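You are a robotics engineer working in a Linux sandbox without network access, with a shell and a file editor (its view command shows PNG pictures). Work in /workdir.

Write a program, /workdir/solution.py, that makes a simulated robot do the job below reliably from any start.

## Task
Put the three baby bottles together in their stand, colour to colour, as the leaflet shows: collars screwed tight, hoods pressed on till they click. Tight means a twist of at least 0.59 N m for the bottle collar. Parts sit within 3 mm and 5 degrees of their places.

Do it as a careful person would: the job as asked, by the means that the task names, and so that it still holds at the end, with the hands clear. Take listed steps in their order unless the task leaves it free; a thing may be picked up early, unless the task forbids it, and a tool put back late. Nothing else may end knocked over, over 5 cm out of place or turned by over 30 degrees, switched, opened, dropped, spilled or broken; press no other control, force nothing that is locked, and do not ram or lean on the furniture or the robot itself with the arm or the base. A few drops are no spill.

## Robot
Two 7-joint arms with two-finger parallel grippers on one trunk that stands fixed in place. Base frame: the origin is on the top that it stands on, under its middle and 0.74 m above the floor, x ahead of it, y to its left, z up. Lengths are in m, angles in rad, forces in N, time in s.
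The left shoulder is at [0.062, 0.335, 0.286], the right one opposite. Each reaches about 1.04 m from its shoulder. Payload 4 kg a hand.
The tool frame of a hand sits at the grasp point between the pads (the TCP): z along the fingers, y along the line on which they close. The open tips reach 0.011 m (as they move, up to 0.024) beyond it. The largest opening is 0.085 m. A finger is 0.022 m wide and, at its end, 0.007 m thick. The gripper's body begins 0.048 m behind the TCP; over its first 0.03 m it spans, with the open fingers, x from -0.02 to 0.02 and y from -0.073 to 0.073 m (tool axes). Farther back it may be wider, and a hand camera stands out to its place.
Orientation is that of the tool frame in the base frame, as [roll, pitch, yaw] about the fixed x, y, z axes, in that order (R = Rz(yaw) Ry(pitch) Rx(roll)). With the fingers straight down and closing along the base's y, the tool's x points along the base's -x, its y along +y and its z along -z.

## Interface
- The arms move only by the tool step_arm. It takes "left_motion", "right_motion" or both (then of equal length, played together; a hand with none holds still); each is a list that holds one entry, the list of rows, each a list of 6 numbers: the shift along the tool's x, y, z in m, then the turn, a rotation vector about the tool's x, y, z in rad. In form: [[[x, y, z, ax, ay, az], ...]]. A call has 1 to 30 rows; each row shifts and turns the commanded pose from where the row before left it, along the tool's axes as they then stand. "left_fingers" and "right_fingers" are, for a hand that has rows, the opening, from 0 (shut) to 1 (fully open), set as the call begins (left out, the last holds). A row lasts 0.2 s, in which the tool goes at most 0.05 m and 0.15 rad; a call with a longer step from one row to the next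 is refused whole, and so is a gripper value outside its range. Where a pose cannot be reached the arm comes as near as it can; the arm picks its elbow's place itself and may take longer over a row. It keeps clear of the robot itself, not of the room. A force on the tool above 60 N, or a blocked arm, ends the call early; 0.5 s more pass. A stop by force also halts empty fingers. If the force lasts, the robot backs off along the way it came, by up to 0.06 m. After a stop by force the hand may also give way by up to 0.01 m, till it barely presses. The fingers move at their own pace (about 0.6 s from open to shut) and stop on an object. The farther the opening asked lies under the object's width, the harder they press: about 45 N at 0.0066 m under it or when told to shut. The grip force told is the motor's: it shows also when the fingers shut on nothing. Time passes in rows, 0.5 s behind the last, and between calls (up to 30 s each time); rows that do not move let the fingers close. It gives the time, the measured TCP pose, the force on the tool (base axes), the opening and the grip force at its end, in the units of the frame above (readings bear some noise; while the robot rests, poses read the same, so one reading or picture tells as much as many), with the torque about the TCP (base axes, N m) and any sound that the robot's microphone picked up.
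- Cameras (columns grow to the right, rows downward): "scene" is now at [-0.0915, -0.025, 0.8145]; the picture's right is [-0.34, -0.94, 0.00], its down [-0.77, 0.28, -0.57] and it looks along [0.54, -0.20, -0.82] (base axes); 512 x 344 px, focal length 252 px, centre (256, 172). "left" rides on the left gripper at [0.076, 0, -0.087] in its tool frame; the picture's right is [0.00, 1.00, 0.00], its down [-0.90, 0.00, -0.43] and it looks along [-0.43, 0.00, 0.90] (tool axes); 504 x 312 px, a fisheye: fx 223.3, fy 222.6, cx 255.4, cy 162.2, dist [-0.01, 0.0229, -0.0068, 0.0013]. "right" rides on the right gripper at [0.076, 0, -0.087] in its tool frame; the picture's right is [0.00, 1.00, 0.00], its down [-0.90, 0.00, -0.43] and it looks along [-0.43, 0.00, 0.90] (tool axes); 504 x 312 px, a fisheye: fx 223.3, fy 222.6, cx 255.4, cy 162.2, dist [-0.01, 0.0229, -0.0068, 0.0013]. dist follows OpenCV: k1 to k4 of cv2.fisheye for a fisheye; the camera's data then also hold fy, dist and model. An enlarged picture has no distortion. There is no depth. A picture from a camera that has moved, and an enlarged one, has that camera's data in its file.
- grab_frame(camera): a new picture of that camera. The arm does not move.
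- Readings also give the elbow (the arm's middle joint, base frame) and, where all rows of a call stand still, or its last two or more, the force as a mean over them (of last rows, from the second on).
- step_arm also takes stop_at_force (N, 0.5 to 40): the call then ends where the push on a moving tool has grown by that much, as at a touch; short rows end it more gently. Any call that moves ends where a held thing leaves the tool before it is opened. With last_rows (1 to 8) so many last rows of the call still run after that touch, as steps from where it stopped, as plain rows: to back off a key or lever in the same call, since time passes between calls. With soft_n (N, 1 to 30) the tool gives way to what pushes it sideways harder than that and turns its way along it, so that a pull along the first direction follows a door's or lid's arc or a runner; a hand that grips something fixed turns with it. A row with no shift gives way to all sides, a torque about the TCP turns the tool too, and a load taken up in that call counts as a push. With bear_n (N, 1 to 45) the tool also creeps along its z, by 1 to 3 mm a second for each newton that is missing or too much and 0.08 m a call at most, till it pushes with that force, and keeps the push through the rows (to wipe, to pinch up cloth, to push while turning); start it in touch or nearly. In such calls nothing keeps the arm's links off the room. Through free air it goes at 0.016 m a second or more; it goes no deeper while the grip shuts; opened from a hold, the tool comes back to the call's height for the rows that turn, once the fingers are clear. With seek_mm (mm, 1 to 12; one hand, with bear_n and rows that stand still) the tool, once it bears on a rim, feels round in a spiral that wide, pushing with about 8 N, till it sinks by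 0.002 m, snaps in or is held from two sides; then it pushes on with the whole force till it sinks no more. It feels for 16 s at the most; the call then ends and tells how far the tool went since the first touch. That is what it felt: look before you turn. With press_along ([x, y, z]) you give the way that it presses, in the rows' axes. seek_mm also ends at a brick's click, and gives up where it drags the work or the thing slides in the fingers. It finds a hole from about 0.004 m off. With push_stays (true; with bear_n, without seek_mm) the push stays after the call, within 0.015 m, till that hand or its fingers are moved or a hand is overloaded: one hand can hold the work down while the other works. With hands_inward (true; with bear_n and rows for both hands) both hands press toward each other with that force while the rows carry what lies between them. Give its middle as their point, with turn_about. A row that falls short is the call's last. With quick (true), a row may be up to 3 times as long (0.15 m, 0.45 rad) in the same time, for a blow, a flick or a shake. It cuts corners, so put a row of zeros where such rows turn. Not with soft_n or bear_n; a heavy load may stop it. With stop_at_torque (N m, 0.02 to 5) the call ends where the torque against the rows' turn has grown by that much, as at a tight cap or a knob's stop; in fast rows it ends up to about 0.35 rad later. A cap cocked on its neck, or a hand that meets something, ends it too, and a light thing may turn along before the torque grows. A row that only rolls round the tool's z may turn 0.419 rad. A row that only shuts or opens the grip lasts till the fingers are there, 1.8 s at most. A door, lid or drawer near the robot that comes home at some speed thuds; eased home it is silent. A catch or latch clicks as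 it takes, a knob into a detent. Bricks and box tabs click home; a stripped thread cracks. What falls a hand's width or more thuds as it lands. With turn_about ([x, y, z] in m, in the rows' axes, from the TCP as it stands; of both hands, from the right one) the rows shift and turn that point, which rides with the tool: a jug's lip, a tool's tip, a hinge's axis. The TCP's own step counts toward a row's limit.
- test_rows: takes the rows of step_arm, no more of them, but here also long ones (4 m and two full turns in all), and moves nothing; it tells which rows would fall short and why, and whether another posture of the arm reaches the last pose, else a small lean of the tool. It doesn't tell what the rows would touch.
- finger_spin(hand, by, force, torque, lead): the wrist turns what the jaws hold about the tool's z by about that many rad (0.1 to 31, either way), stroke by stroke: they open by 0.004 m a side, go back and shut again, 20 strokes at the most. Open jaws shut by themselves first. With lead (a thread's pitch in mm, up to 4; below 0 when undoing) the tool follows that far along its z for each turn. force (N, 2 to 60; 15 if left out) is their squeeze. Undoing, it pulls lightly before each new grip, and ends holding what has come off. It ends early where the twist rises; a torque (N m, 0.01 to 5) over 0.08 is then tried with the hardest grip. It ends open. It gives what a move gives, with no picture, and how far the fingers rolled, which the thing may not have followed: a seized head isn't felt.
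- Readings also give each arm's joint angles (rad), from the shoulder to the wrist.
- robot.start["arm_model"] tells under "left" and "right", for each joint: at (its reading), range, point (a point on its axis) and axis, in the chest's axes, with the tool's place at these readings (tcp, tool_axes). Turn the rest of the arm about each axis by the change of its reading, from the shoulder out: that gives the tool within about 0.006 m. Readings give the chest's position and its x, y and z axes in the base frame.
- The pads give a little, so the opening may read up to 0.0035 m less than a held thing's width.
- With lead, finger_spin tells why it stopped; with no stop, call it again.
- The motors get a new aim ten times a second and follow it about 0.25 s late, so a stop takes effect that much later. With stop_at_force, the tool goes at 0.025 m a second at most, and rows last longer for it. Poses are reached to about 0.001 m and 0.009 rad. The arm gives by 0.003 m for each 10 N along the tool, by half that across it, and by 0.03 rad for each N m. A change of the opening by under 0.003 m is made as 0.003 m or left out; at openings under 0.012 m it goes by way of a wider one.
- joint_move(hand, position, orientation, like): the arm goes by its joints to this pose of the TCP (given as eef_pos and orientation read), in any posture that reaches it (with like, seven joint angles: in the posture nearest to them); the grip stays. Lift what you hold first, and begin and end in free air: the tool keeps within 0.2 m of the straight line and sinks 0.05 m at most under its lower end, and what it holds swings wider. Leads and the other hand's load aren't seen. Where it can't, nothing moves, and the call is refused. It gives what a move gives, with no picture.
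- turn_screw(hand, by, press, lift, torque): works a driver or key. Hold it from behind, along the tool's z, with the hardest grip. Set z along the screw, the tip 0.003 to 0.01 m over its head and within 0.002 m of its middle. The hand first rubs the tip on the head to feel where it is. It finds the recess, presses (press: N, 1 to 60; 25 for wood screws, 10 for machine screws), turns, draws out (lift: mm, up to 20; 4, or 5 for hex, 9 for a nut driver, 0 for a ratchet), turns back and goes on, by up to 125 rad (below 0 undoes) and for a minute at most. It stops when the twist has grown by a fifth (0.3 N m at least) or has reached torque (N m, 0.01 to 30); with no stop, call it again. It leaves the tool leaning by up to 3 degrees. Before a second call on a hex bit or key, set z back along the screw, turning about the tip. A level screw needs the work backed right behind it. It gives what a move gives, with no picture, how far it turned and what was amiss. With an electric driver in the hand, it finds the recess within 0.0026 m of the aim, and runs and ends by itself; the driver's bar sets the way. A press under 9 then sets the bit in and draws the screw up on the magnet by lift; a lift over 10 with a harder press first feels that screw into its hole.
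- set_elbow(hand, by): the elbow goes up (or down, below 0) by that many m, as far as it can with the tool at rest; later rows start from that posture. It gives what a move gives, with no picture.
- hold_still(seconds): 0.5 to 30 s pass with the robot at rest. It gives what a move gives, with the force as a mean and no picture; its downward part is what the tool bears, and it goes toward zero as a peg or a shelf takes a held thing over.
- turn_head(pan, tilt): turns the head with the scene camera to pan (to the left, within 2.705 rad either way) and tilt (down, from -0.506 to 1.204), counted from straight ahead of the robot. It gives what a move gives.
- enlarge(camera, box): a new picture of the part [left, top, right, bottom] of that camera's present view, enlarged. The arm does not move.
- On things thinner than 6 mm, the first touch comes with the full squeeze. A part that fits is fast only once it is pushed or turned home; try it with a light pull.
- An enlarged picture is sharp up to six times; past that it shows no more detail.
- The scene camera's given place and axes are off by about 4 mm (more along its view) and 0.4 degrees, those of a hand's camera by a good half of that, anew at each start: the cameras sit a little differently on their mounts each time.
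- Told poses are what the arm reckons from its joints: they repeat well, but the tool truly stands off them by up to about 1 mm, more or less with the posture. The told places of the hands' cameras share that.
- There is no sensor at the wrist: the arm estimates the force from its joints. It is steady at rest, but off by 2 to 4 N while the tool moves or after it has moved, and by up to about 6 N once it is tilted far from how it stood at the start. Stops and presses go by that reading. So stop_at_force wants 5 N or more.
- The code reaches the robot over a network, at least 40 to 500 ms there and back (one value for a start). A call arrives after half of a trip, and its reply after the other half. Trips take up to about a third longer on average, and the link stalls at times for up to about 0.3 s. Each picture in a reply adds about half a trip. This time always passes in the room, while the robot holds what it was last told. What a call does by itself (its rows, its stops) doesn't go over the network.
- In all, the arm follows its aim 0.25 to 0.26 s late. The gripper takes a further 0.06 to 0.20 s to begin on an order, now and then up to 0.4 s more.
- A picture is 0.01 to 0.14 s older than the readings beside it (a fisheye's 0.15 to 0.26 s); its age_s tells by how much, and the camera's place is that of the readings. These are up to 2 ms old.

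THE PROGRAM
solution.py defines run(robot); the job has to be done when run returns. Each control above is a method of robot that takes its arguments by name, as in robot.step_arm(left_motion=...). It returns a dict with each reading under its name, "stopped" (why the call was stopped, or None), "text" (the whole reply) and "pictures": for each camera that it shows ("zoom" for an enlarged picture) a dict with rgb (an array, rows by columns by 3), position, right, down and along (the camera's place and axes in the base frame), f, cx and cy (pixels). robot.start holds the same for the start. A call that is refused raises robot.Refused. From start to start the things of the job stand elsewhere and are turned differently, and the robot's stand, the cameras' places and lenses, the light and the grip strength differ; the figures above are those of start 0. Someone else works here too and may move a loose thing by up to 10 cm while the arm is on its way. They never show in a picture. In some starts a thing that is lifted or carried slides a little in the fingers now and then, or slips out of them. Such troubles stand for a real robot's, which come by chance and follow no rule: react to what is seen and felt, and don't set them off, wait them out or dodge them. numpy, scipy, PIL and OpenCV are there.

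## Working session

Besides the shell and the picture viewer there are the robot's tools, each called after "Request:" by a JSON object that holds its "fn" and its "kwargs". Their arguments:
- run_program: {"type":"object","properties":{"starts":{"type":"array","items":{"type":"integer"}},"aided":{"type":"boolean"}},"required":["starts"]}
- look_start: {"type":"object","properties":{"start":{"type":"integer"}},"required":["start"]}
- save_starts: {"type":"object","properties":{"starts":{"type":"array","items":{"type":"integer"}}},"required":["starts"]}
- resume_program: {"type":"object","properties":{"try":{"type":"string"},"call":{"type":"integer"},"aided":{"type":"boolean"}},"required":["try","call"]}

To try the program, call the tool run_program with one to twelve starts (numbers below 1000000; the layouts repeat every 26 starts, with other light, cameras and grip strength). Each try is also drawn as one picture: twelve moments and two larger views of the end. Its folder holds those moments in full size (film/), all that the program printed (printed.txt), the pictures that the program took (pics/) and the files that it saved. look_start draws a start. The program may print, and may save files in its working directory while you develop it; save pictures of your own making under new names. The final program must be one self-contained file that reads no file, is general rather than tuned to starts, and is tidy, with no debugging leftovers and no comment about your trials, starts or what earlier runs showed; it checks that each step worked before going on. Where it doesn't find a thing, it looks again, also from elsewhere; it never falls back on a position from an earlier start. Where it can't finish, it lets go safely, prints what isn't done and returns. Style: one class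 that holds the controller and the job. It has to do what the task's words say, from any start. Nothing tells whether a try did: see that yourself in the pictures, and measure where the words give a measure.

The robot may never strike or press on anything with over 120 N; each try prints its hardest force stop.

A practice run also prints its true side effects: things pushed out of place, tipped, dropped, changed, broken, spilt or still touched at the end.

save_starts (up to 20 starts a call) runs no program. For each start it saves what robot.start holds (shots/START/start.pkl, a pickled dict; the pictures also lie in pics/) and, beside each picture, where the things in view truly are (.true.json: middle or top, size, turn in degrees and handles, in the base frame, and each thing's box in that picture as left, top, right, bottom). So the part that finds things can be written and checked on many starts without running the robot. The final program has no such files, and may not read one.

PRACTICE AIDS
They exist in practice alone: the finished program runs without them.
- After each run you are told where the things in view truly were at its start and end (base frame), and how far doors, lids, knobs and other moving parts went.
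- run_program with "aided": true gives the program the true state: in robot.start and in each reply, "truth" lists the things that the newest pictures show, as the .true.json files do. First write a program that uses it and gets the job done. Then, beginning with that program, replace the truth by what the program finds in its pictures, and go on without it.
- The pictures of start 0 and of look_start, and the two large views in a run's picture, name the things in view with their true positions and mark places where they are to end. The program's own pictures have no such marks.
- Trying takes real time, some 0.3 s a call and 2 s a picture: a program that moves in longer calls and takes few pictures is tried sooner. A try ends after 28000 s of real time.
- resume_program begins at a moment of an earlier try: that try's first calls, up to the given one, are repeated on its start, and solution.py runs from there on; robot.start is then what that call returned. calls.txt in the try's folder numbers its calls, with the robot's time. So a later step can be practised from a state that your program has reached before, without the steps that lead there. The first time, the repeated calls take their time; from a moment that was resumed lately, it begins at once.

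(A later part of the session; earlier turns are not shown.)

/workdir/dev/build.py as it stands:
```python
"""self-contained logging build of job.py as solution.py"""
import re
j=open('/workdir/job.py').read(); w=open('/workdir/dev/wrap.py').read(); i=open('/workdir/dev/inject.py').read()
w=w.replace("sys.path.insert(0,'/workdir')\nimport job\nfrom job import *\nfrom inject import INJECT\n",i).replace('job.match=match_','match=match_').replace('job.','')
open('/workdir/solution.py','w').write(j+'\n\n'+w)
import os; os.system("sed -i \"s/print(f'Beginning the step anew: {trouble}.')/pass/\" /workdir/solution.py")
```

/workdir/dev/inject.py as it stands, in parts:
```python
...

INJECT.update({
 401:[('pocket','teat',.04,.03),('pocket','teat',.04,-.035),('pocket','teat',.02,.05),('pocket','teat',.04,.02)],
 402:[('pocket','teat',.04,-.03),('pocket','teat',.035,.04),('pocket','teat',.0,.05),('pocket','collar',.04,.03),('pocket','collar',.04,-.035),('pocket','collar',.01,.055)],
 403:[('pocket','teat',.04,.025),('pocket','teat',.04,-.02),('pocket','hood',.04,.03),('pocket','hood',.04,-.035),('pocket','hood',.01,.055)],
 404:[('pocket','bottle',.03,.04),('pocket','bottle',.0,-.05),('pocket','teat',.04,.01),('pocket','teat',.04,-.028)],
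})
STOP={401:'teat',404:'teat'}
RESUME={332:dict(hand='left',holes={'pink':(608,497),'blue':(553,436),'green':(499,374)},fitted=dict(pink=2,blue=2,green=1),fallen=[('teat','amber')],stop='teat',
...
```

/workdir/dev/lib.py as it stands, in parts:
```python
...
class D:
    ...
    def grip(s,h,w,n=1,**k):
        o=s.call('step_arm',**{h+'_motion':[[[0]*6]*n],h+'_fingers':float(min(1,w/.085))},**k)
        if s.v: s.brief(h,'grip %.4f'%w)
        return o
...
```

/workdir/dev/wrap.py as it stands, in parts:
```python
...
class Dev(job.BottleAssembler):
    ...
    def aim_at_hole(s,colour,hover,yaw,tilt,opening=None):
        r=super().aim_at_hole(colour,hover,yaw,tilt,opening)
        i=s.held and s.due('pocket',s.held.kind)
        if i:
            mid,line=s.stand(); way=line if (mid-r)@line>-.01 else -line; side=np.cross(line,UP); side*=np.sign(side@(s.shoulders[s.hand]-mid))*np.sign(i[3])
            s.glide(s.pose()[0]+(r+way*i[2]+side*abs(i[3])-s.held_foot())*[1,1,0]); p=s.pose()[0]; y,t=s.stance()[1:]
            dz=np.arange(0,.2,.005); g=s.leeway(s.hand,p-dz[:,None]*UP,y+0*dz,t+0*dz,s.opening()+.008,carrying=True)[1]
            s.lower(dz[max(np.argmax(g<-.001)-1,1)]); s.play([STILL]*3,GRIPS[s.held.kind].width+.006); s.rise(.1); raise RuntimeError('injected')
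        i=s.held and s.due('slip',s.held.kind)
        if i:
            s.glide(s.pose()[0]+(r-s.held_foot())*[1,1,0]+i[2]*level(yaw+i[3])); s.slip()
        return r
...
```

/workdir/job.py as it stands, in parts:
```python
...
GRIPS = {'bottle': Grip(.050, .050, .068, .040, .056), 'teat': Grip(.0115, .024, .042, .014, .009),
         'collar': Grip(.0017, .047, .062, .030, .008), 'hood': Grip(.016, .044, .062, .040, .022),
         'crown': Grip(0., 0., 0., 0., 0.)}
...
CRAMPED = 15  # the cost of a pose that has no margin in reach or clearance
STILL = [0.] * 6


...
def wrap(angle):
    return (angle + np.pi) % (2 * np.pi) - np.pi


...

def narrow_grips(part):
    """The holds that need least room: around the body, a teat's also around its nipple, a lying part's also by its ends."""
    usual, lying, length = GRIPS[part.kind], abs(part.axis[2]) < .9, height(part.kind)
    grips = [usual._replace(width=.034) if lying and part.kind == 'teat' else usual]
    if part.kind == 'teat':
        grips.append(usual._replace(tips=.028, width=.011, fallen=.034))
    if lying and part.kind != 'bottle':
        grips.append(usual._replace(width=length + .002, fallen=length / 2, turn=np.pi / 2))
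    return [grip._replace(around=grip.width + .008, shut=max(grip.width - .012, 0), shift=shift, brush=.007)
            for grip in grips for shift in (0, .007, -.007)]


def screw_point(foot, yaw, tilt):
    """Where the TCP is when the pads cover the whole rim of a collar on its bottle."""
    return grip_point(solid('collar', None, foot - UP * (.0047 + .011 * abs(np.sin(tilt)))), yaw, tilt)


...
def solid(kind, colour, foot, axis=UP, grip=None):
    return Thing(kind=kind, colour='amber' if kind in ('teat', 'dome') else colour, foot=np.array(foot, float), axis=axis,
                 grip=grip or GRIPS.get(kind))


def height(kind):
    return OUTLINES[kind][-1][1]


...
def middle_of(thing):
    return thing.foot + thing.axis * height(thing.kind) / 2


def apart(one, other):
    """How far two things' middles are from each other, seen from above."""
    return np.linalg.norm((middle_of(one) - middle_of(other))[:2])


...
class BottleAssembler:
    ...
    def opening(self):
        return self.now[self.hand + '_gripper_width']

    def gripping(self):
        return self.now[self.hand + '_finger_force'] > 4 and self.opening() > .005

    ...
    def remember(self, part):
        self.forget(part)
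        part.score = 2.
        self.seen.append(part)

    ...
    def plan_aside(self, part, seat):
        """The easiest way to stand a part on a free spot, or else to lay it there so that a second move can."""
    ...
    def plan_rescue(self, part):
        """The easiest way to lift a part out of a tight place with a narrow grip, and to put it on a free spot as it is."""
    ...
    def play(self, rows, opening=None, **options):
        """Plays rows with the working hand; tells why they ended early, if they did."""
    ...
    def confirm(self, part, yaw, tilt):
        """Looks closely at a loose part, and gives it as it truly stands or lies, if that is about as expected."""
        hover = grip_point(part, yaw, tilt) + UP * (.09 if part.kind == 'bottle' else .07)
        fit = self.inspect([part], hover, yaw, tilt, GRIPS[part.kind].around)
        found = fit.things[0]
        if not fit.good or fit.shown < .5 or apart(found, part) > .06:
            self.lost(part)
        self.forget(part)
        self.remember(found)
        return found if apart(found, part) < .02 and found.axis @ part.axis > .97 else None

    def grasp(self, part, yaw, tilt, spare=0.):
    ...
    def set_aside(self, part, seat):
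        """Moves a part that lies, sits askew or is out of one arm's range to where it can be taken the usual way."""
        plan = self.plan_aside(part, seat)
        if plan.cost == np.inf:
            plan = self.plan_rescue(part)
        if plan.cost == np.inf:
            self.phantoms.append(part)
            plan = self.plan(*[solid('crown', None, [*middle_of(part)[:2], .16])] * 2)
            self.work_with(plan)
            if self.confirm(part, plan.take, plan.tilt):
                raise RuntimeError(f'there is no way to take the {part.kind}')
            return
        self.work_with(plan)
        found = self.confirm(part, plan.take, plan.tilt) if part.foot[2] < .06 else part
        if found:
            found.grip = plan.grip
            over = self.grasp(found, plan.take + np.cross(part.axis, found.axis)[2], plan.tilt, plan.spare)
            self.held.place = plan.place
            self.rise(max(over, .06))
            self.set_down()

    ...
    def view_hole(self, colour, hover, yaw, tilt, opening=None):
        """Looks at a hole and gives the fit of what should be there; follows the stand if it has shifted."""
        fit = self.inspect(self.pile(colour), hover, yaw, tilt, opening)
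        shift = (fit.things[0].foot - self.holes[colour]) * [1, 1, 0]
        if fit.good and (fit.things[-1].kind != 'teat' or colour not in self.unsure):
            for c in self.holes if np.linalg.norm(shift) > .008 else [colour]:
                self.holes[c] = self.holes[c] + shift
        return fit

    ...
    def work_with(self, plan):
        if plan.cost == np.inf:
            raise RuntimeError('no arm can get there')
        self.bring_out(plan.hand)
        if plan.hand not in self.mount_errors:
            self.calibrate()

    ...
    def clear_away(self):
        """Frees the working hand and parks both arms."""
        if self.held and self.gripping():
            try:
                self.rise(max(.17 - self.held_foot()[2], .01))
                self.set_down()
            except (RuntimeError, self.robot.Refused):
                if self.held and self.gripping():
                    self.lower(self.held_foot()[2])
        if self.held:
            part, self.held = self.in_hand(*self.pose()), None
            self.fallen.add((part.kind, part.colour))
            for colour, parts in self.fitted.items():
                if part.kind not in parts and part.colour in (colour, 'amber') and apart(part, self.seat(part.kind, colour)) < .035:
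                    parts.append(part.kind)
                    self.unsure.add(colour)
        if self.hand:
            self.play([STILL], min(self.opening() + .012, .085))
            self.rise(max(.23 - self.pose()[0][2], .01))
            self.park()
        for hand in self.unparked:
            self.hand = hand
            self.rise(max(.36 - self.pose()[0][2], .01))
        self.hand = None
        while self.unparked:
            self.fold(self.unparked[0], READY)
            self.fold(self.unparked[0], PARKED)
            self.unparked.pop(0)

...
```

Request:
{"fn": "run_program", "kwargs": {"starts": [401,402,403,404], "aided": true}}

```text
start 401: the program ran to its end; ended at 997 s after 614 calls; force stops 0; side effects: fb teat on the floor; picture: runs/037_start401/film.png
truly, at the start (base frame, m): bottle stand middle [0.373, -0.498, 0.017], turned 135.0 degrees; baby bottle middle [0.448, -0.42, 0.055], turned -28.0 degrees; bottle teat middle [0.149, -0.034, 0.021], turned 104.0 degrees; baby bottle middle [0.512, -0.339, 0.055], turned 164.0 degrees; bottle teat middle [0.413, -0.231, 0.021], turned 113.0 degrees; baby bottle middle [0.506, -0.485, 0.055], turned 176.0 degrees; bottle teat middle [0.271, -0.521, 0.021], turned -25.0 degrees; bottle collar middle [0.302, -0.125, 0.009], turned 19.0 degrees; bottle hood middle [0.24, -0.185, 0.022], turned -117.0 degrees; bottle collar middle [0.348, -0.332, 0.009], turned -87.0 degrees; bottle hood middle [0.229, 0.074, 0.022], turned 132.0 degrees; bottle collar middle [-0.069, -0.167, 0.009], turned 112.0 degrees; bottle hood middle [0.12, -0.155, 0.022], turned -79.0 degrees; bottle leaflet middle [0.541, -0.138, 0.133], turned -45.0 degrees; mirror pane middle [0.812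, -0.585, 0.093], turned 45.0 degrees; slotted block middle [0.813, -0.587, 0.015], turned 45.0 degrees
truly, at the end (base frame, m): bottle stand middle [0.373, -0.498, 0.017], turned 135.0 degrees; baby bottle middle [0.431, -0.556, 0.061], turned -55.0 degrees; bottle teat middle [0.389, -0.54, 0.055], turned -13.0 degrees; baby bottle middle [0.372, -0.497, 0.061], turned 137.0 degrees; bottle teat middle [0.426, -0.512, 0.055], turned 71.0 degrees; baby bottle middle [0.314, -0.439, 0.061], turned 173.0 degrees; bottle teat middle [-0.267, -0.972, -0.729], turned -59.0 degrees; bottle collar middle [0.302, -0.125, 0.009], turned 19.0 degrees; bottle hood middle [0.24, -0.185, 0.022], turned -117.0 degrees; bottle collar middle [0.348, -0.332, 0.009], turned -87.0 degrees; bottle hood middle [0.229, 0.074, 0.022], turned 132.0 degrees; bottle collar middle [-0.069, -0.167, 0.009], turned 112.0 degrees; bottle hood middle [0.12, -0.155, 0.022], turned -79.0 degrees
Not done: the pink bottle has no teat; the blue bottle has no teat; the green bottle has no teat; the pink bottle has no collar; the blue bottle has no collar; the green bottle has no collar; the pink bottle has no hood; the blue bottle has no hood; the green bottle has no hood.
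real 849s ['injected@91', 'injected@120', 'rescue', 'injected@156', 'rescue', 'the fingers missed the t@215', 'the amber teat is not wh@291', 'rescue', 'rescue', 'injected@388', 'rescue', 'there is no way to take @454', 'rescue', 'the fingers missed the t@544', 'rescue', 'there is no way to take @610']

start 402: the program ran to its end; ended at 1456 s after 875 calls; force stops 0; side effects: none; picture: runs/037_start402/film.png
truly, at the start (base frame, m): bottle stand middle [0.58, -0.146, 0.017], turned -5.0 degrees; baby bottle middle [0.846, -0.294, 0.055], turned 128.0 degrees; bottle teat middle [0.751, -0.226, 0.021], turned -85.0 degrees; baby bottle middle [0.681, -0.051, 0.055], turned 170.0 degrees; bottle teat middle [0.692, -0.28, 0.021], turned 49.0 degrees; baby bottle middle [0.763, -0.128, 0.055], turned -25.0 degrees; bottle teat middle [0.517, -0.315, 0.021], turned -8.0 degrees; bottle collar middle [0.347, -0.342, 0.009], turned -110.0 degrees; bottle hood middle [0.605, -0.302, 0.022], turned 150.0 degrees; bottle collar middle [0.379, -0.04, 0.009], turned 64.0 degrees; bottle hood middle [0.257, -0.345, 0.022], turned 19.0 degrees; bottle collar middle [0.317, -0.17, 0.009], turned 108.0 degrees; bottle hood middle [0.249, 0.077, 0.022], turned 154.0 degrees; bottle leaflet middle [0.668, 0.102, 0.133], turned 3.0 degrees
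truly, at the end (base frame, m): bottle stand middle [0.581, -0.147, 0.017], turned -3.0 degrees; baby bottle middle [0.5, -0.142, 0.061], turned 103.0 degrees; bottle teat middle [0.5, -0.142, 0.129], turned -93.0 degrees; baby bottle middle [0.581, -0.147, 0.061], turned 149.0 degrees; bottle teat middle [0.581, -0.148, 0.129], turned 176.0 degrees; baby bottle middle [0.664, -0.152, 0.061], turned -45.0 degrees; bottle teat middle [0.664, -0.153, 0.129], turned 15.0 degrees; bottle collar middle [0.5, -0.142, 0.111], turned 12.0 degrees; bottle hood middle [0.5, -0.142, 0.136], turned 172.0 degrees; bottle collar middle [0.581, -0.147, 0.111], turned -124.0 degrees; bottle hood middle [0.581, -0.147, 0.136], turned 53.0 degrees; bottle collar middle [0.664, -0.152, 0.111], turned -54.0 degrees; bottle hood middle [0.664, -0.152, 0.136], turned 107.0 degrees
All three bottles are put together.
real 1693s ['injected@101', 'injected@130', 'the green collar is not @148', 'injected@199', 'rescue', 'rescue', 'injected@312', 'injected@346', 'injected@385', 'there is no room for the@418', 'rescue', 'rescue', 'rescue', '++', '+-+', 'rescue', 'there is no way to take @651', 'rescue', 'the blue collar is not w@669', 'rescue', '++']

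start 403: the program ran to its end; ended at 2247 s after 1274 calls; force stops 0; side effects: none; picture: runs/037_start403/film.png
truly, at the start (base frame, m): bottle stand middle [0.218, -0.037, 0.017], turned -91.0 degrees; baby bottle middle [0.243, -0.242, 0.055], turned 53.0 degrees; bottle teat middle [0.086, 0.195, 0.021], turned -131.0 degrees; baby bottle middle [0.136, -0.236, 0.055], turned 79.0 degrees; bottle teat middle [0.304, -0.1, 0.021], turned 132.0 degrees; baby bottle middle [0.083, -0.125, 0.055], turned -30.0 degrees; bottle teat middle [0.272, -0.353, 0.021], turned 160.0 degrees; bottle collar middle [0.3, 0.185, 0.009], turned 143.0 degrees; bottle hood middle [0.335, 0.285, 0.022], turned 11.0 degrees; bottle collar middle [0.215, 0.224, 0.009], turned -27.0 degrees; bottle hood middle [0.307, 0.017, 0.022], turned 96.0 degrees; bottle collar middle [0.121, 0.125, 0.009], turned 23.0 degrees; bottle hood middle [0.117, -0.027, 0.022], turned 21.0 degrees; bottle leaflet middle [0.509, -0.027, 0.133], turned -104.0 degrees; mirror pane middle [0.36, -0.588, 0.093], turned 0.0 degrees; slotted block middle [0.36, -0.59, 0.015], turned 0.0 degrees
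truly, at the end (base frame, m): bottle stand middle [0.219, -0.036, 0.017], turned -91.0 degrees; baby bottle middle [0.22, 0.047, 0.061], turned 71.0 degrees; bottle teat middle [0.22, 0.047, 0.129], turned -68.0 degrees; baby bottle middle [0.22, -0.054, 0.075], turned -18.0 degrees; bottle teat middle [0.221, -0.082, 0.138], turned 32.0 degrees; baby bottle middle [0.217, -0.119, 0.061], turned -40.0 degrees; bottle teat middle [0.216, -0.121, 0.13], turned 155.0 degrees; bottle collar middle [0.22, 0.047, 0.111], turned -64.0 degrees; bottle hood middle [0.182, 0.017, 0.056], turned 9.0 degrees; bottle collar middle [0.221, -0.075, 0.122], turned 88.0 degrees; bottle hood middle [0.307, 0.015, 0.022], turned 104.0 degrees; bottle collar middle [0.217, -0.12, 0.112], turned 133.0 degrees; bottle hood middle [0.117, -0.027, 0.022], turned 21.0 degrees
Not done: the collar at the blue place is not checked; the pink bottle has no hood; the blue bottle has no hood; the green bottle has no hood.
real 2240s ['injected@91', 'injected@120', 'rescue', 'rescue', '-++', '++', '++', 'injected@463', 'the blue place in the st@488', 'the blue place in the st@520', 'the blue place in the st@554', 'the blue place in the st@586', 'the blue place in the st@620', 'the blue place in the st@652', 'the blue place in the st@684', 'the blue place in the st@716', 'the blue place in the st@748', 'the blue place in the st@780', 'the blue place in the st@812', 'the blue place in the st@844', 'the blue place in the st@876', 'the blue place in the st@908', 'the blue place in the st@940', 'the blue place in the st@972', 'the blue place in the st@1005', 'the blue place in the st@1037', 'the blue place in the st@1069', 'the blue place in the st@1101', 'the blue place in the st@1134', 'the blue place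 in the st@1169', 'the blue place in the st@1201', 'the blue place in the st@1233', 'the blue place in the st@1265']

start 404: the program ran to its end; ended at 3532 s after 2427 calls; force stops 0; side effects: none; picture: runs/037_start404/film.png
truly, at the start (base frame, m): bottle stand middle [0.58, -0.142, 0.017], turned -1.0 degrees; baby bottle middle [0.915, -0.119, 0.055], turned 23.0 degrees; bottle teat middle [0.821, -0.313, 0.021], turned -162.0 degrees; baby bottle middle [0.623, -0.241, 0.055], turned -41.0 degrees; bottle teat middle [0.414, -0.149, 0.021], turned 17.0 degrees; baby bottle middle [0.763, -0.073, 0.055], turned 42.0 degrees; bottle teat middle [0.685, -0.045, 0.021], turned 61.0 degrees; bottle collar middle [0.277, -0.273, 0.009], turned -9.0 degrees; bottle hood middle [0.321, -0.191, 0.022], turned -36.0 degrees; bottle collar middle [0.32, -0.064, 0.009], turned -62.0 degrees; bottle hood middle [0.601, -0.032, 0.022], turned 173.0 degrees; bottle collar middle [0.449, -0.337, 0.009], turned 162.0 degrees; bottle hood middle [0.207, -0.073, 0.022], turned -101.0 degrees; bottle leaflet middle [0.602, 0.162, 0.133], turned 15.0 degrees
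truly, at the end (base frame, m): bottle stand middle [0.58, -0.142, 0.017], turned -1.0 degrees; baby bottle middle [0.498, -0.141, 0.061], turned -7.0 degrees; bottle teat middle [0.58, -0.141, 0.13], turned -153.0 degrees; baby bottle middle [0.58, -0.142, 0.061], turned 156.0 degrees; bottle teat middle [0.539, -0.114, 0.055], turned 74.0 degrees; baby bottle middle [0.661, -0.142, 0.061], turned 32.0 degrees; bottle teat middle [0.539, -0.151, 0.055], turned 31.0 degrees; bottle collar middle [0.277, -0.273, 0.009], turned -9.0 degrees; bottle hood middle [0.321, -0.191, 0.022], turned -36.0 degrees; bottle collar middle [0.32, -0.064, 0.009], turned -62.0 degrees; bottle hood middle [0.657, 0.043, 0.022], turned -170.0 degrees; bottle collar middle [0.449, -0.337, 0.009], turned 162.0 degrees; bottle hood middle [0.207, -0.073, 0.022], turned -101.0 degrees
Not done: the bottle at the pink place is not checked; the pink bottle has no teat; the green bottle has no teat; the pink bottle has no collar; the blue bottle has no collar; the green bottle has no collar; the pink bottle has no hood; the blue bottle has no hood; the green bottle has no hood.
real 3219s ['injected@44', 'injected@85', 'injected@189', 'injected@223', 'rescue', 'rescue', 'rescue', 'the amber teat is not wh@276', 'the fingers missed the t@371', 'rescue', 'there is no way to take @474', 'rescue', 'there is no way to take @580', 'the teat is not in the g@671', 'the teat is not in the p@744', 'the teat is not in the g@837', 'the teat is not in the p@867', 'rescue', 'a move was stopped: stop@980', 'the teat is not in the g@1081', 'the teat is not in the p@1106', 'rescue', 'rescue', 'there is no way to take @1219', 'the amber teat is not wh@1321', 'the teat is not in the g@1417', 'the teat is not in the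 p@1505', 'the amber teat is not wh@1596', 'the teat is not in the g@1682', 'the teat is not in the p@1753', 'the teat is not in the g@1849', 'the teat is not in the p@1942', 'the teat is not in the g@2043', 'the teat is not in the p@2136', 'the amber teat is not wh@2239', 'the teat is not in the g@2340', 'the teat is not in the p@2423']
```

```bash
cd /workdir; wc -l job.py solution.py; cd runs; echo "--- 401"; sed -n '/== INJECT/,$p' 037_start401/log.txt | grep -E "^==|FIT|TRUE|thud" | grep -v -E "go_ready|look_from|survey|== search" | cut -c1-150 | sed 's/ T([^)]*)//' | head -70
```

```text
  1500 job.py
  1653 solution.py
  3153 total
--- 401
== INJECT ('pocket', 'teat', 0.04, 0.03)
== recover RuntimeError('injected')
== confirm a teat(405 -234) 0.01 0.0
  FIT18@109 loc a teat(412 -231) s0.98 v1.00 err(-0.8 0.4) dz0.0 tilt0 e0.75
  FIT19@113 took a teat(412 -231) s0.95 v0.76 err(-0.8 0.3) dz-0.0 tilt0 d(0.0 0.0 0.0) x(-0.4)
== put teat pink -0.54 0.00
  FIT20@116 loc p bottle(431 -557) s0.93 v1.00 err(-0.2 -0.6) dz0.0 tilt0 e0.69
  TRUE stand(373 -498) y135 t0 z0.0; bottle(431 -556) y-55 t0 z0.006;
== INJECT ('pocket', 'teat', 0.04, -0.035)
== recover RuntimeError('injected')
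== set_aside a teat(433 -530) lean112 h-55 a teat(429 -556)
== rescue plan inf
== confirm a teat(433 -530) lean112 h-55 -0.06 0.0
  FIT21@143 loc a teat(429 -503) s0.98 v0.70 err(-0.1 -0.4) dz0.0 tilt0 e0.67
== confirm a teat(263 -521) -1.58 0.0
  FIT22@145 loc a teat(271 -520) s0.98 v1.00 err(0.0 0.7) dz0.0 tilt0 e0.75
  FIT23@149 took a teat(271 -520) s0.92 v0.77 err(-0.1 0.7) dz0.0 tilt0 d(0.0 0.0 0.0) x(-0.9)
== put teat green -0.09 0.00
  FIT24@152 loc g bottle(314 -439) s0.84 v1.00 err(0.2 0.3) dz0.0 tilt0 e0.70
  TRUE stand(373 -498) y135 t0 z0.0; bottle(314 -439) y173 t0 z0.006;
== INJECT ('pocket', 'teat', 0.02, 0.05)
  #155 sr3 fing=30 p(291.1 -486.1 107.8) y-0.10 t0.01 F(-0 -1 1) w30.0 g0 heard: thud
  #156 sr5  p(290.9 -486.4 208.0) y-0.10 t0.01 F(-1 -0 1) w30.0 g0 heard: thud
== recover RuntimeError('injected')
== set_aside a teat(423 -501) a teat(421 -557)
== rescue plan 9.8 (11 -7) turn0.0 tilt0.61
== confirm a teat(423 -501) -2.39 0.61
  FIT25@210 loc a teat(429 -502) s0.99 v0.84 err(0.3 0.5) dz0.0 tilt0 e0.80
== recover RuntimeError('the fingers missed the teat')
== set_aside a teat(953 -185) lean112 h-146 a teat(421 -557)
== confirm a teat(953 -185) lean112 h-146 0.78 0.96
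  FIT26@291 loc a teat(950 -210) s0.49 v1.00 err(523.8 297.4) dz-34.0 tilt0 e0.26
== recover RuntimeError('the amber teat is not where it had been seen')
== set_aside a teat(397 -586) lean112 h-83 a teat(421 -557)
== rescue plan inf
== confirm a teat(397 -586) lean112 h-83 -1.2 0.0
  FIT27@372 loc a teat(390 -558) lean112 h-38 s0.76 v0.54 err(8.5 -11.6) dz18.8 tilt0 e0.32
== set_aside a teat(390 -558) lean112 h-38 a teat(421 -557)
== rescue plan 21.2 (43 -7) turn1.6 tilt0.44
== confirm a teat(390 -558) lean112 h-38 0.5 0.44
  FIT28@374 loc a teat(382 -546) s0.98 v0.94 err(0.1 -0.1) dz0.0 tilt0 e0.75
== confirm a teat(382 -546) -0.72 0.0
  FIT29@376 loc a teat(382 -546) s0.97 v0.90 err(-0.2 0.3) dz0.0 tilt0 e0.66
  FIT30@381 took a teat(382 -546) s0.00 v0.00 err(-0.3 0.2) dz-0.0 tilt0 d(0.0 0.0 0.0) x(0.0)
== put teat pink -0.83 0.00
  FIT31@384 loc p bottle(431 -555) s0.90 v0.68 err(-0.1 0.5) dz0.0 tilt0 e0.61
  TRUE stand(373 -498) y135 t0 z0.0; bottle(431 -556) y-55 t0 z0.006;
== INJECT ('pocket', 'teat', 0.04, 0.02)
== recover RuntimeError('injected')
== set_aside a teat(394 -530) a teat(430 -556)
== rescue plan inf
== confirm a teat(394 -530) -1.09 0.0
  FIT32@454 loc a teat(389 -539) s0.99 v0.66 err(-0.1 0.8) dz0.0 tilt0 e0.72
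== recover RuntimeError('there is no way to take the teat')
== set_aside a teat(428 -502) a teat(430 -556)
== rescue plan 26.5 (11 -7) turn0.0 tilt0.44
== confirm a teat(428 -502) -2.38 0.44
  FIT33@540 loc a teat(427 -507) s0.99 v0.99 err(0.6 0.2) dz0.0 tilt0 e0.80
== recover RuntimeError('the fingers missed the teat')
== set_aside a teat(424 -517) a teat(430 -556)
== rescue plan inf
== confirm a teat(424 -517) -1.58 0.0
  FIT34@610 loc a teat(426 -512) s0.99 v0.96 err(0.2 -0.1) dz0.0 tilt0 e0.80
== recover RuntimeError('there is no way to take the teat')
```

```bash
cd /workdir/runs; echo "--- 403"; n=$(grep -n "INJECT.*hood" 037_start403/log.txt | head -1 | cut -d: -f1); sed -n "$((n-3)),$((n+8))p" 037_start403/log.txt | cut -c1-200 | sed 's/ T([^)]*)//'; sed -n "$((n+8)),$((n+60))p" 037_start403/log.txt | grep -E "^==|FIT|TRUE" | cut -c1-220 | head -12
```

```text
--- 403
  #458 sr11  p(211.5 26.5 248.8) y1.18 t0.00 F(-0 -1 0) w44.0 g17
  FIT64@459 loc p collar(221 46) s0.90 v1.00 err(0.7 -1.3) dz0.0 tilt0 e0.71
  TRUE stand(219 -36) y-91 t0 z0.0; bottle(220 47) y71 t0 z0.006; teat(220 47) y-68 t0 z0.109; collar(220 47) y-64 t0 z0.103; hood(211 27) y13 t1 z0.21;
== INJECT ('pocket', 'hood', 0.04, 0.03)
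  #460 sr3  p(190.0 7.0 248.4) y1.18 t0.00 F(0 0 1) w44.0 g18
  #461 sr15 forc=7 p(190.1 6.5 113.8) y1.18 t0.00 F(0 -0 2) w44.0 g17
  #462 sr3 fing=50 p(190.2 6.6 114.0) y1.18 t0.00 F(0 0 2) w50.4 g0
  #463 sr5  p(190.2 7.2 213.9) y1.18 t0.00 F(1 -2 2) w50.4 g0
== recover RuntimeError('injected')
  #464 sr1 fing=62.4 p(190.1 7.2 213.7) y1.18 t0.00 F(1 -2 2) w62.4 g0
  #465 sr3  p(190.0 7.2 230.7) y1.18 t0.00 F(-0 -1 0) w62.4 g0
== go_ready
== go_ready
== survey -0.07
== search True leaflet [ 0.4246 -0.0055 -1.8116] holes {'pink': '(221 45)', 'blue': '(218 -40)', 'green': '(217 -120)'}
== confirm b hood(317 16) 0.66 0.0
  FIT65@481 loc b hood(307 16) s0.74 v1.00 err(0.1 -1.0) dz0.0 tilt0 e0.63
  FIT66@485 took b hood(307 16) s0.93 v0.86 err(0.3 -1.3) dz0.0 tilt0 d(0.0 0.0 0.0) x(-0.5)
== put hood blue 1.08 0.00
  FIT67@488 loc b collar(224 -47) s0.51 v1.00 err(2.8 28.2) dz-1.0 tilt24 e0.36
  TRUE stand(219 -36) y-91 t0 z0.0; bottle(220 -54) y-18 t24 z0.012; hood(209 -57) y121 t0 z0.209;
== recover RuntimeError('the blue place in the stand looks wrong')
== set_down
== go_ready
```

```bash
cd /workdir/runs; grep -h -B4 "recover.*fingers missed" 037_start40[14]/log.txt | grep -v recover | cut -c1-110 | sed 's/ T([^)]*)//'; grep -h "== search" 037_start401/log.txt | sed 's/.*holes//' | uniq -c; echo; sed -n '/== INJECT/,$p' 037_start402/log.txt | grep -E "^== (INJ|rec|res|set_a)|FIT.*loc" | grep -B3 -A3 -E "rescue" | cut -c1-125 | head -56
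```

```text
  #212 sr3 forc=12 p(441.8 -490.1 87.6) y-2.39 t0.61 F(-1 -1 2) w19.2 g0
  #213 sr3 forc=12 p(442.7 -490.8 88.6) y-2.39 t0.61 F(-1 0 1) w19.2 g0
  #214 sr2 fing=0 p(443.3 -490.7 89.8) y-2.39 t0.62 F(1 0 5) w0.0 g34
  #215 sr1 fing=19 p(443.0 -490.9 88.2) y-2.39 t0.61 F(0 0 2) w18.7 g0
--
  #541 sr3 fing=19 p(437.4 -496.3 109.3) y-2.38 t0.43 F(-1 -0 -0) w18.7 g0
  #542 sr3 forc=12 p(437.3 -497.2 89.0) y-2.39 t0.44 F(-0 0 2) w18.7 g0
  #543 sr2 fing=0 p(439.2 -496.6 92.0) y-2.38 t0.44 F(-0 -0 8) w0.0 g35
  #544 sr1 fing=19 p(439.7 -496.4 93.6) y-2.38 t0.44 F(-2 -1 4) w18.7 g0
--
  #368 sr3 fing=42 p(816.8 -315.6 75.9) y0.45 t0.28 F(-0 0 1) w41.5 g0
  #369 sr3 forc=12 p(817.4 -315.7 37.5) y0.45 t0.28 F(0 -0 1) w41.5 g0
  #370 sr2 fing=14 p(817.4 -315.6 37.6) y0.45 t0.28 F(0 -0 1) w13.5 g0
  #371 sr1 fing=42 p(817.4 -315.7 37.6) y0.45 t0.28 F(0 -0 1) w41.5 g0
      1  {'pink': '(422 -556)', 'blue': '(365 -498)', 'green': '(308 -441)'}
      2  {'pink': '(429 -556)', 'blue': '(380 -497)', 'green': '(322 -438)'}
      3  {'pink': '(421 -557)', 'blue': '(372 -498)', 'green': '(314 -439)'}
      3  {'pink': '(430 -556)', 'blue': '(380 -496)', 'green': '(322 -438)'}

  FIT43@270 loc p bottle(497 -139) s0.91 v1.00 err(-1.3 0.7) dz0.0 tilt0 e0.67
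  FIT45@278 loc a teat(497 -139) s0.98 v1.00 err(-1.1 0.8) dz0.0 tilt0 e0.86
== set_aside a teat(583 -116) a teat(660 -151)
== rescue plan 27.7 (11 7) turn0.0 tilt-0.26
  FIT46@280 loc a teat(537 -117) lean112 h-122 s0.91 v0.81 err(-5.1 -5.2) dz18.8 tilt0 e0.56
== set_aside a teat(537 -117) lean112 h-122 a teat(660 -151)
== rescue plan 9.5 (34 -7) turn0.0 tilt0.26
  FIT47@282 loc a teat(540 -111) s0.98 v1.00 err(-1.5 0.6) dz0.0 tilt0 e0.85
  FIT48@284 loc a teat(540 -112) s0.96 v1.00 err(-1.7 0.4) dz0.0 tilt0 e0.72
  FIT50@291 loc g bottle(660 -152) s0.91 v1.00 err(-0.7 0.2) dz0.0 tilt0 e0.67
--
  FIT62@418 loc g collar(648 -209) lean90 h-89 s0.65 v0.84 err(-0.3 -2.9) dz23.5 tilt62 e0.47
== recover RuntimeError('there is no room for the fingers at the collar')
== set_aside g collar(645 -200) lean90 h107 g collar(660 -151)
== rescue plan 17.8 (47 7) turn0.0 tilt-0.26
  FIT63@457 loc g collar(648 -198) lean180 h0 s0.79 v0.88 err(0.2 7.8) dz16.5 tilt62 e0.56
== set_aside g collar(648 -198) lean180 h0 g collar(660 -151)
== rescue plan 9.0 (47 -7) turn0.0 tilt0.52
  FIT64@459 loc g collar(648 -201) lean180 h0 s0.63 v0.90 err(-0.0 4.8) dz16.5 tilt62 e0.48
== set_aside g collar(445 -324) lean180 h-60 g collar(660 -151)
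  FIT65@469 loc g collar(455 -337) s0.95 v1.00 err(-0.8 1.1) dz0.0 tilt0 e0.72
== set_aside p collar(537 -191) lean180 h0 p collar(497 -139)
== rescue plan 7.5 (47 7) turn0.0 tilt-0.26
  FIT66@471 loc p collar(536 -171) s0.90 v0.70 err(-0.4 2.2) dz0.0 tilt0 e0.65
  FIT67@473 loc g collar(455 -337) s0.90 v1.00 err(-0.6 0.6) dz0.0 tilt0 e0.87
  FIT69@480 loc a teat(660 -151) s0.99 v1.00 err(-0.6 0.6) dz0.0 tilt0 e0.82
--
  FIT77@578 loc p collar(495 -139) s0.93 v1.00 err(-2.1 -0.3) dz0.0 tilt0 e0.76
  FIT78@580 loc p collar(495 -142) s0.92 v1.00 err(-1.8 -2.7) dz0.0 tilt0 e0.78
== set_aside b collar(628 -125) b collar(577 -145)
== rescue plan inf
  FIT79@651 loc b collar(619 -113) s0.92 v0.68 err(-0.6 -0.1) dz0.0 tilt0 e0.78
== recover RuntimeError('there is no way to take the collar')
== set_aside b collar(654 -114) lean90 h-12 b collar(577 -145)
== rescue plan inf
  FIT80@669 loc b collar(619 -114) s0.94 v0.50 err(-0.7 -0.7) dz0.0 tilt0 e0.74
== recover RuntimeError('the blue collar is not where it had been seen')
== set_aside b collar(626 -118) lean90 h-41 b collar(577 -145)
== rescue plan inf
  FIT81@713 loc b collar(619 -113) s0.89 v0.76 err(-0.7 -0.3) dz0.0 tilt0 e0.81
  FIT82@715 loc b collar(619 -114) s0.91 v0.74 err(-1.0 -0.5) dz0.0 tilt0 e0.82
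  FIT84@722 loc a teat(578 -146) s0.96 v1.00 err(-1.2 0.3) dz0.0 tilt0 e0.87
```

```bash
cd /workdir; python - <<'E'
s=open('job.py').read()
def rep(a,b,n=1):
    global s
    assert s.count(a)==n,(a,s.count(a)); s=s.replace(a,b)
rep(s[s.index("def narrow_grips(part):"):s.index("def screw_point(")],
'''def narrow_grips(part):
    """The holds that need least room: around the body, a lying part's also by its ends, a teat's also by its nipple."""
    usual, lying, length = GRIPS[part.kind], abs(part.axis[2]) < .9, height(part.kind)
    grips = [usual._replace(width=.034) if lying and part.kind == 'teat' else usual]
    if lying and part.kind != 'bottle':
        grips.append(usual._replace(width=length + .002, fallen=length / 2, turn=np.pi / 2))
    grips = [grip._replace(shift=shift) for grip in grips for shift in (0, .007, -.007)]
    if part.kind == 'teat':
        grips.append(usual._replace(tips=.025, width=.012, fallen=.034))
    return [grip._replace(around=grip.width + .008, shut=max(grip.width - .012, 0), brush=.007) for grip in grips]


''')
rep("        return found if apart(found, part) < .02 and found.axis @ part.axis > .97 else None\n",
    "        return found if np.linalg.norm(middle_of(found) - middle_of(part)) < .02 and found.axis @ part.axis > .97 else None\n")
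rep(s[s.index("        plan = self.plan_aside(part, seat)\n"):s.index("        self.work_with(plan)\n        found = self.confirm(part, plan.take, plan.tilt) if part.foot")],
'''        plan = self.plan_aside(part, seat)
        if plan.cost == np.inf and part.score < CERTAIN:
            self.phantoms.append(part)
            plan = self.plan(*[solid('crown', None, [*middle_of(part)[:2], .16])] * 2)
            self.work_with(plan)
            self.confirm(part, plan.take, plan.tilt)
            self.phantoms.pop()
            return
        if plan.cost == np.inf:
            plan = self.plan_rescue(part)
        if plan.cost == np.inf:
            self.phantoms.append(part)
            raise RuntimeError(f'there is no way to take the {part.kind}')
''')
rep("part.score = 2.\n","part.score = CERTAIN\n")
rep("STILL = [0.] * 6\n","CERTAIN = 2.  # the score of a part that was seen from close by\nSTILL = [0.] * 6\n")
rep("            for c in self.holes if np.linalg.norm(shift) > .008 else [colour]:\n",
    "            all_off = not self.centres or colour in self.centres and np.linalg.norm(shift) > .008\n            for c in self.holes if all_off else [colour]:\n")
rep("            self.play([STILL], min(self.opening() + .012, .085))\n","            if self.gripping():\n                self.play([STILL], self.opening() + .012)\n")
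open('job.py','w').write(s)
s=open('dev/wrap.py').read()
s=s.replace("np.argmax(g<-.001)","np.argmax(g<.002)")
open('dev/wrap.py','w').write(s)
s=open('dev/inject.py').read()
s=s.replace("STOP={401","""INJECT.update({
 411:[('pocket','teat',.04,.02),('pocket','collar',.04,.03),('pocket','hood',.04,.03)],
 412:[('pocket','teat',.04,-.028),('pocket','collar',.04,-.035),('pocket','hood',.04,-.035)],
 413:[('pocket','teat',.04,.01),('pocket','collar',.01,.05),('pocket','hood',.01,.05)],
 414:[('pocket','teat',.03,.04),('pocket','collar',.04,.028),('pocket','hood',.03,.042)],
})
STOP={401""")
open('dev/inject.py','w').write(s)
E
python dev/build.py; python -c "import solution"; grep -n "def set_aside" -A30 job.py
```

```text
1191:    def set_aside(self, part, seat):
1192-        """Moves a part that lies, sits askew or is out of one arm's range to where it can be taken the usual way."""
1193-        plan = self.plan_aside(part, seat)
1194-        if plan.cost == np.inf and part.score < CERTAIN:
1195-            self.phantoms.append(part)
1196-            plan = self.plan(*[solid('crown', None, [*middle_of(part)[:2], .16])] * 2)
1197-            self.work_with(plan)
1198-            self.confirm(part, plan.take, plan.tilt)
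1199-            self.phantoms.pop()
1200-            return
1201-        if plan.cost == np.inf:
1202-            plan = self.plan_rescue(part)
1203-        if plan.cost == np.inf:
1204-            self.phantoms.append(part)
1205-            raise RuntimeError(f'there is no way to take the {part.kind}')
1206-        self.work_with(plan)
1207-        found = self.confirm(part, plan.take, plan.tilt) if part.foot[2] < .06 else part
1208-        if found:
1209-            found.grip = plan.grip
1210-            over = self.grasp(found, plan.take + np.cross(part.axis, found.axis)[2], plan.tilt, plan.spare)
1211-            self.held.place = plan.place
1212-            self.rise(max(over, .06))
1213-            self.set_down()
1214-
1215-    def align(self, spot):
1216-        """Brings the held part right above a spot."""
1217-        for _ in range(6):
1218-            miss = (spot - self.held_foot()) * [1, 1, 0]
1219-            if np.linalg.norm(miss) < .0005:
1220-                break
1221-            self.play([[*(miss @ self.pose()[1]), 0, 0, 0], STILL, STILL])
```

Request:
{"fn": "run_program", "kwargs": {"starts": [411,412,413,414], "aided": true}}

```text
start 411: the program ran to its end; ended at 1196 s after 601 calls; force stops 0; side effects: none; picture: runs/038_start411/film.png
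truly, at the start (base frame, m): bottle stand middle [0.215, -0.04, 0.017], turned -90.0 degrees; baby bottle middle [0.165, -0.236, 0.055], turned -156.0 degrees; bottle teat middle [0.303, -0.067, 0.021], turned 91.0 degrees; baby bottle middle [0.375, -0.283, 0.055], turned -69.0 degrees; bottle teat middle [0.156, -0.325, 0.021], turned 97.0 degrees; baby bottle middle [0.329, -0.147, 0.055], turned -91.0 degrees; bottle teat middle [0.123, -0.118, 0.021], turned 157.0 degrees; bottle collar middle [0.036, 0.103, 0.009], turned 138.0 degrees; bottle hood middle [0.309, 0.174, 0.022], turned -45.0 degrees; bottle collar middle [0.366, 0.298, 0.009], turned -105.0 degrees; bottle hood middle [0.322, 0.061, 0.022], turned 51.0 degrees; bottle collar middle [0.111, 0.019, 0.009], turned 91.0 degrees; bottle hood middle [0.213, 0.19, 0.022], turned -157.0 degrees; bottle leaflet middle [0.509, 0.022, 0.133], turned -90.0 degrees; mirror pane middle [0.36, -0.588, 0.093], turned 0.0 degrees; slotted block middle [0.36, -0.59, 0.015], turned 0.0 degrees
truly, at the end (base frame, m): bottle stand middle [0.216, -0.039, 0.017], turned -89.0 degrees; baby bottle middle [0.214, 0.043, 0.061], turned 138.0 degrees; bottle teat middle [0.218, -0.121, 0.129], turned 154.0 degrees; baby bottle middle [0.216, -0.039, 0.061], turned -28.0 degrees; bottle teat middle [0.214, 0.044, 0.129], turned 11.0 degrees; baby bottle middle [0.218, -0.121, 0.061], turned -87.0 degrees; bottle teat middle [0.216, -0.038, 0.129], turned 167.0 degrees; bottle collar middle [0.214, 0.043, 0.111], turned -112.0 degrees; bottle hood middle [0.214, 0.043, 0.136], turned -20.0 degrees; bottle collar middle [0.216, -0.039, 0.111], turned 1.0 degrees; bottle hood middle [0.216, -0.039, 0.136], turned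 63.0 degrees; bottle collar middle [0.218, -0.121, 0.111], turned -116.0 degrees; bottle hood middle [0.218, -0.121, 0.136], turned -178.0 degrees
All three bottles are put together.
real 1653s ['the amber teat is not wh@99', 'injected@128', 'injected@211', '++', '++', '++', 'injected@509', 'rescue']

start 412: the program ran to its end; ended at 1117 s after 671 calls; force stops 0; side effects: none; picture: runs/038_start412/film.png
truly, at the start (base frame, m): bottle stand middle [0.571, -0.113, 0.017], turned 2.0 degrees; baby bottle middle [0.874, -0.088, 0.055], turned 38.0 degrees; bottle teat middle [0.307, -0.133, 0.021], turned 154.0 degrees; baby bottle middle [0.763, -0.334, 0.055], turned 97.0 degrees; bottle teat middle [0.665, -0.28, 0.021], turned -55.0 degrees; baby bottle middle [0.748, -0.106, 0.055], turned 124.0 degrees; bottle teat middle [0.578, -0.247, 0.021], turned 102.0 degrees; bottle collar middle [0.369, -0.23, 0.009], turned -114.0 degrees; bottle hood middle [0.175, -0.174, 0.022], turned -69.0 degrees; bottle collar middle [0.222, -0.061, 0.009], turned 97.0 degrees; bottle hood middle [0.488, -0.323, 0.022], turned -8.0 degrees; bottle collar middle [0.553, -0.021, 0.009], turned 54.0 degrees; bottle hood middle [0.25, 0.055, 0.022], turned 78.0 degrees; bottle leaflet middle [0.564, 0.152, 0.133], turned -7.0 degrees
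truly, at the end (base frame, m): bottle stand middle [0.571, -0.111, 0.017], turned 2.0 degrees; baby bottle middle [0.489, -0.114, 0.061], turned -20.0 degrees; bottle teat middle [0.489, -0.115, 0.129], turned 63.0 degrees; baby bottle middle [0.57, -0.111, 0.061], turned 108.0 degrees; bottle teat middle [0.57, -0.111, 0.129], turned -63.0 degrees; baby bottle middle [0.653, -0.109, 0.061], turned 85.0 degrees; bottle teat middle [0.653, -0.109, 0.129], turned 96.0 degrees; bottle collar middle [0.489, -0.114, 0.111], turned 34.0 degrees; bottle hood middle [0.489, -0.114, 0.136], turned -45.0 degrees; bottle collar middle [0.57, -0.111, 0.111], turned -136.0 degrees; bottle hood middle [0.57, -0.111, 0.136], turned 127.0 degrees; bottle collar middle [0.653, -0.109, 0.111], turned 72.0 degrees; bottle hood middle [0.653, -0.109, 0.136], turned 34.0 degrees
All three bottles are put together.
real 1653s ['a move was stopped: stop@37', 'injected@110', 'the amber teat is not wh@127', 'the amber teat is not wh@184', 'injected@237', '-++', '-+-+', '++', 'injected@569']

start 413: the program ran to its end; ended at 1309 s after 646 calls; force stops 0; side effects: none; picture: runs/038_start413/film.png
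truly, at the start (base frame, m): bottle stand middle [0.628, -0.062, 0.017], turned 167.0 degrees; baby bottle middle [0.863, -0.04, 0.055], turned 133.0 degrees; bottle teat middle [0.518, -0.299, 0.021], turned -26.0 degrees; baby bottle middle [0.749, -0.287, 0.055], turned -26.0 degrees; bottle teat middle [0.588, -0.269, 0.021], turned -177.0 degrees; baby bottle middle [0.745, -0.177, 0.055], turned 92.0 degrees; bottle teat middle [0.825, -0.238, 0.021], turned -8.0 degrees; bottle collar middle [0.402, -0.071, 0.009], turned -114.0 degrees; bottle hood middle [0.329, -0.155, 0.022], turned 93.0 degrees; bottle collar middle [0.19, -0.069, 0.009], turned 103.0 degrees; bottle hood middle [0.511, -0.191, 0.022], turned -78.0 degrees; bottle collar middle [0.654, -0.177, 0.009], turned -46.0 degrees; bottle hood middle [0.332, -0.239, 0.022], turned 147.0 degrees; bottle leaflet middle [0.557, 0.142, 0.133], turned -5.0 degrees
truly, at the end (base frame, m): bottle stand middle [0.626, -0.059, 0.017], turned 168.0 degrees; baby bottle middle [0.706, -0.077, 0.061], turned 172.0 degrees; bottle teat middle [0.546, -0.042, 0.129], turned -6.0 degrees; baby bottle middle [0.626, -0.059, 0.061], turned -35.0 degrees; bottle teat middle [0.626, -0.059, 0.129], turned 129.0 degrees; baby bottle middle [0.546, -0.041, 0.061], turned 72.0 degrees; bottle collar middle [0.706, -0.077, 0.111], turned 5.0 degrees; bottle hood middle [0.706, -0.077, 0.136], turned 81.0 degrees; bottle collar middle [0.626, -0.059, 0.111], turned -73.0 degrees; bottle hood middle [0.626, -0.059, 0.136], turned -95.0 degrees; bottle collar middle [0.546, -0.041, 0.111], turned -100.0 degrees; bottle hood middle [0.546, -0.041, 0.136], turned 132.0 degrees
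All three bottles are put together.
real 1735s ['injected@95', 'rescue', 'injected@205', '-++', '++', '++', 'injected@548']

start 414: the program ran to its end; ended at 1474 s after 683 calls; force stops 0; side effects: none; picture: runs/038_start414/film.png
truly, at the start (base frame, m): bottle stand middle [0.224, -0.157, 0.017], turned -69.0 degrees; baby bottle middle [0.184, -0.332, 0.055], turned 0.0 degrees; bottle teat middle [0.006, -0.094, 0.021], turned -17.0 degrees; baby bottle middle [0.251, -0.384, 0.055], turned -178.0 degrees; bottle teat middle [-0.025, -0.271, 0.021], turned 31.0 degrees; baby bottle middle [0.117, -0.428, 0.055], turned 45.0 degrees; bottle teat middle [0.077, -0.244, 0.021], turned 21.0 degrees; bottle collar middle [0.213, 0.118, 0.009], turned -16.0 degrees; bottle hood middle [0.053, 0.086, 0.022], turned 9.0 degrees; bottle collar middle [0.26, 0.045, 0.009], turned -110.0 degrees; bottle hood middle [0.16, 0.031, 0.022], turned -144.0 degrees; bottle collar middle [-0.009, 0.181, 0.009], turned -162.0 degrees; bottle hood middle [0.352, 0.117, 0.022], turned 80.0 degrees; bottle leaflet middle [0.449, -0.207, 0.133], turned -99.0 degrees; mirror pane middle [0.31, -0.688, 0.093], turned 0.0 degrees; slotted block middle [0.31, -0.69, 0.015], turned 0.0 degrees
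truly, at the end (base frame, m): bottle stand middle [0.222, -0.153, 0.017], turned -69.0 degrees; baby bottle middle [0.193, -0.077, 0.061], turned 46.0 degrees; baby bottle middle [0.223, -0.153, 0.061], turned -138.0 degrees; baby bottle middle [0.252, -0.23, 0.061], turned 6.0 degrees; bottle collar middle [0.193, -0.077, 0.111], turned -127.0 degrees; bottle hood middle [0.193, -0.077, 0.136], turned -27.0 degrees; bottle collar middle [0.223, -0.153, 0.111], turned 13.0 degrees; bottle hood middle [0.223, -0.153, 0.136], turned -85.0 degrees; bottle hood middle [0.252, -0.23, 0.136], turned 13.0 degrees
All three bottles are put together.
real 1927s ['injected@117', 'injected@235', '+-+', '++', '-++', 'injected@523', 'rescue', 'the fingers missed the h@547', 'rescue', 'the fingers missed the h@570', 'rescue']
```

```bash
cd /workdir; cp job.py dev/job_v6.py; cd runs; sed -n '/INJECT.*hood/,$p' 038_start414/log.txt | grep -E "^== (INJ|rec|res|set_a)|FIT|fing=(3[0-9]|40) " | cut -c1-120 | sed 's/ T([^)]*)//' | head -22; echo; sed -n '/INJECT.*teat/,$p' 038_start412/log.txt | grep -E "^== (INJ|rec|res|set_a|conf)|FIT" | cut -c1-120 | head -14; grep -l "leant on" 03[3-9]*/log.txt
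```

```text
== INJECT ('pocket', 'hood', 0.03, 0.042)
== recover RuntimeError('injected')
== set_aside b hood(130 -275) lean90 h-108 b hood(222 -154)
  FIT70@540 loc b hood(134 -280) lean90 h71 s0.96 v1.00 err(-0.3 -1.3) dz29.0 tilt90 e0.57
== set_aside b hood(134 -280) lean90 h71 b hood(222 -154)
== rescue plan 12.5 (46 7) turn1.6 tilt-0.70
  FIT71@542 loc b hood(132 -279) lean90 h73 s0.97 v1.00 err(-2.0 -0.0) dz29.0 tilt90 e0.27
  #546 sr2 fing=34 p(148.7 -284.0 34.9) y-0.28 t-0.70 F(-1 -0 0) w39.3 g22
== recover RuntimeError('the fingers missed the hood')
== set_aside b hood(132 -276) lean90 h-107 b hood(222 -154)
  FIT72@564 loc b hood(137 -281) lean90 h73 s0.95 v1.00 err(0.1 0.4) dz31.0 tilt90 e0.55
== set_aside b hood(137 -281) lean90 h73 b hood(222 -154)
== rescue plan 11.2 (46 0) turn1.6 tilt-0.70
  FIT73@566 loc b hood(136 -281) lean90 h75 s0.95 v1.00 err(-0.9 -0.3) dz31.0 tilt90 e0.29
  #569 sr2 fing=34 p(146.0 -283.8 35.3) y-0.25 t-0.70 F(-2 -1 1) w39.3 g23
== recover RuntimeError('the fingers missed the hood')
== set_aside b hood(132 -277) lean90 h-105 b hood(222 -154)
  FIT74@587 loc b hood(136 -282) lean90 h75 s0.95 v1.00 err(-0.6 -0.4) dz31.0 tilt90 e0.56
== set_aside b hood(136 -282) lean90 h75 b hood(222 -154)
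== rescue plan 11.7 (44 0) turn0.0 tilt-0.70
  FIT75@589 loc b hood(137 -282) lean90 h75 s0.95 v1.00 err(-0.3 -0.2) dz31.0 tilt90 e0.56
  #592 sr2 fing=32 p(137.1 -271.9 36.1) y1.51 t-0.71 F(2 -3 5) w40.9 g39

== INJECT ('pocket', 'teat', 0.04, -0.028)
== recover RuntimeError('injected')
== set_aside a teat(562 -88) lean112 h3 a teat(489 -116)
== confirm a teat(562 -88) lean112 h3 0.45 0.0
  FIT19@127 loc a teat(511 -105) lean112 h-152 s0.94 v0.34 err(-16.6 -20.4) dz-15.2 tilt0 e0.73
== recover RuntimeError('the amber teat is not where it had been seen')
== confirm a teat(305 -133) 1.24 0.0
  FIT20@149 loc a teat(307 -133) s0.99 v1.00 err(-0.3 -0.3) dz0.0 tilt0 e0.78
  FIT21@153 took a teat(307 -133) s0.96 v0.75 err(-0.1 -0.4) dz0.0 tilt0 d(0.0 0.0 0.0) x(-0.7)
  FIT22@156 loc p bottle(489 -116) s0.89 v1.00 err(0.3 -0.8) dz0.0 tilt0 e0.68
  FIT23@157 slid a teat(501 -175) s0.93 v0.75 err(-0.3 -0.8) dz-0.2 tilt0 d(0.0 0.0 -0.1) x(-0.8)
  FIT24@165 loc a teat(489 -115) s0.98 v1.00 err(-0.7 -0.4) dz0.0 tilt0 e0.77
== confirm a teat(663 -281) 0.09 0.0
  FIT25@167 loc a teat(664 -281) s0.99 v1.00 err(-0.6 -0.8) dz0.0 tilt0 e0.79
037_start404/log.txt
```

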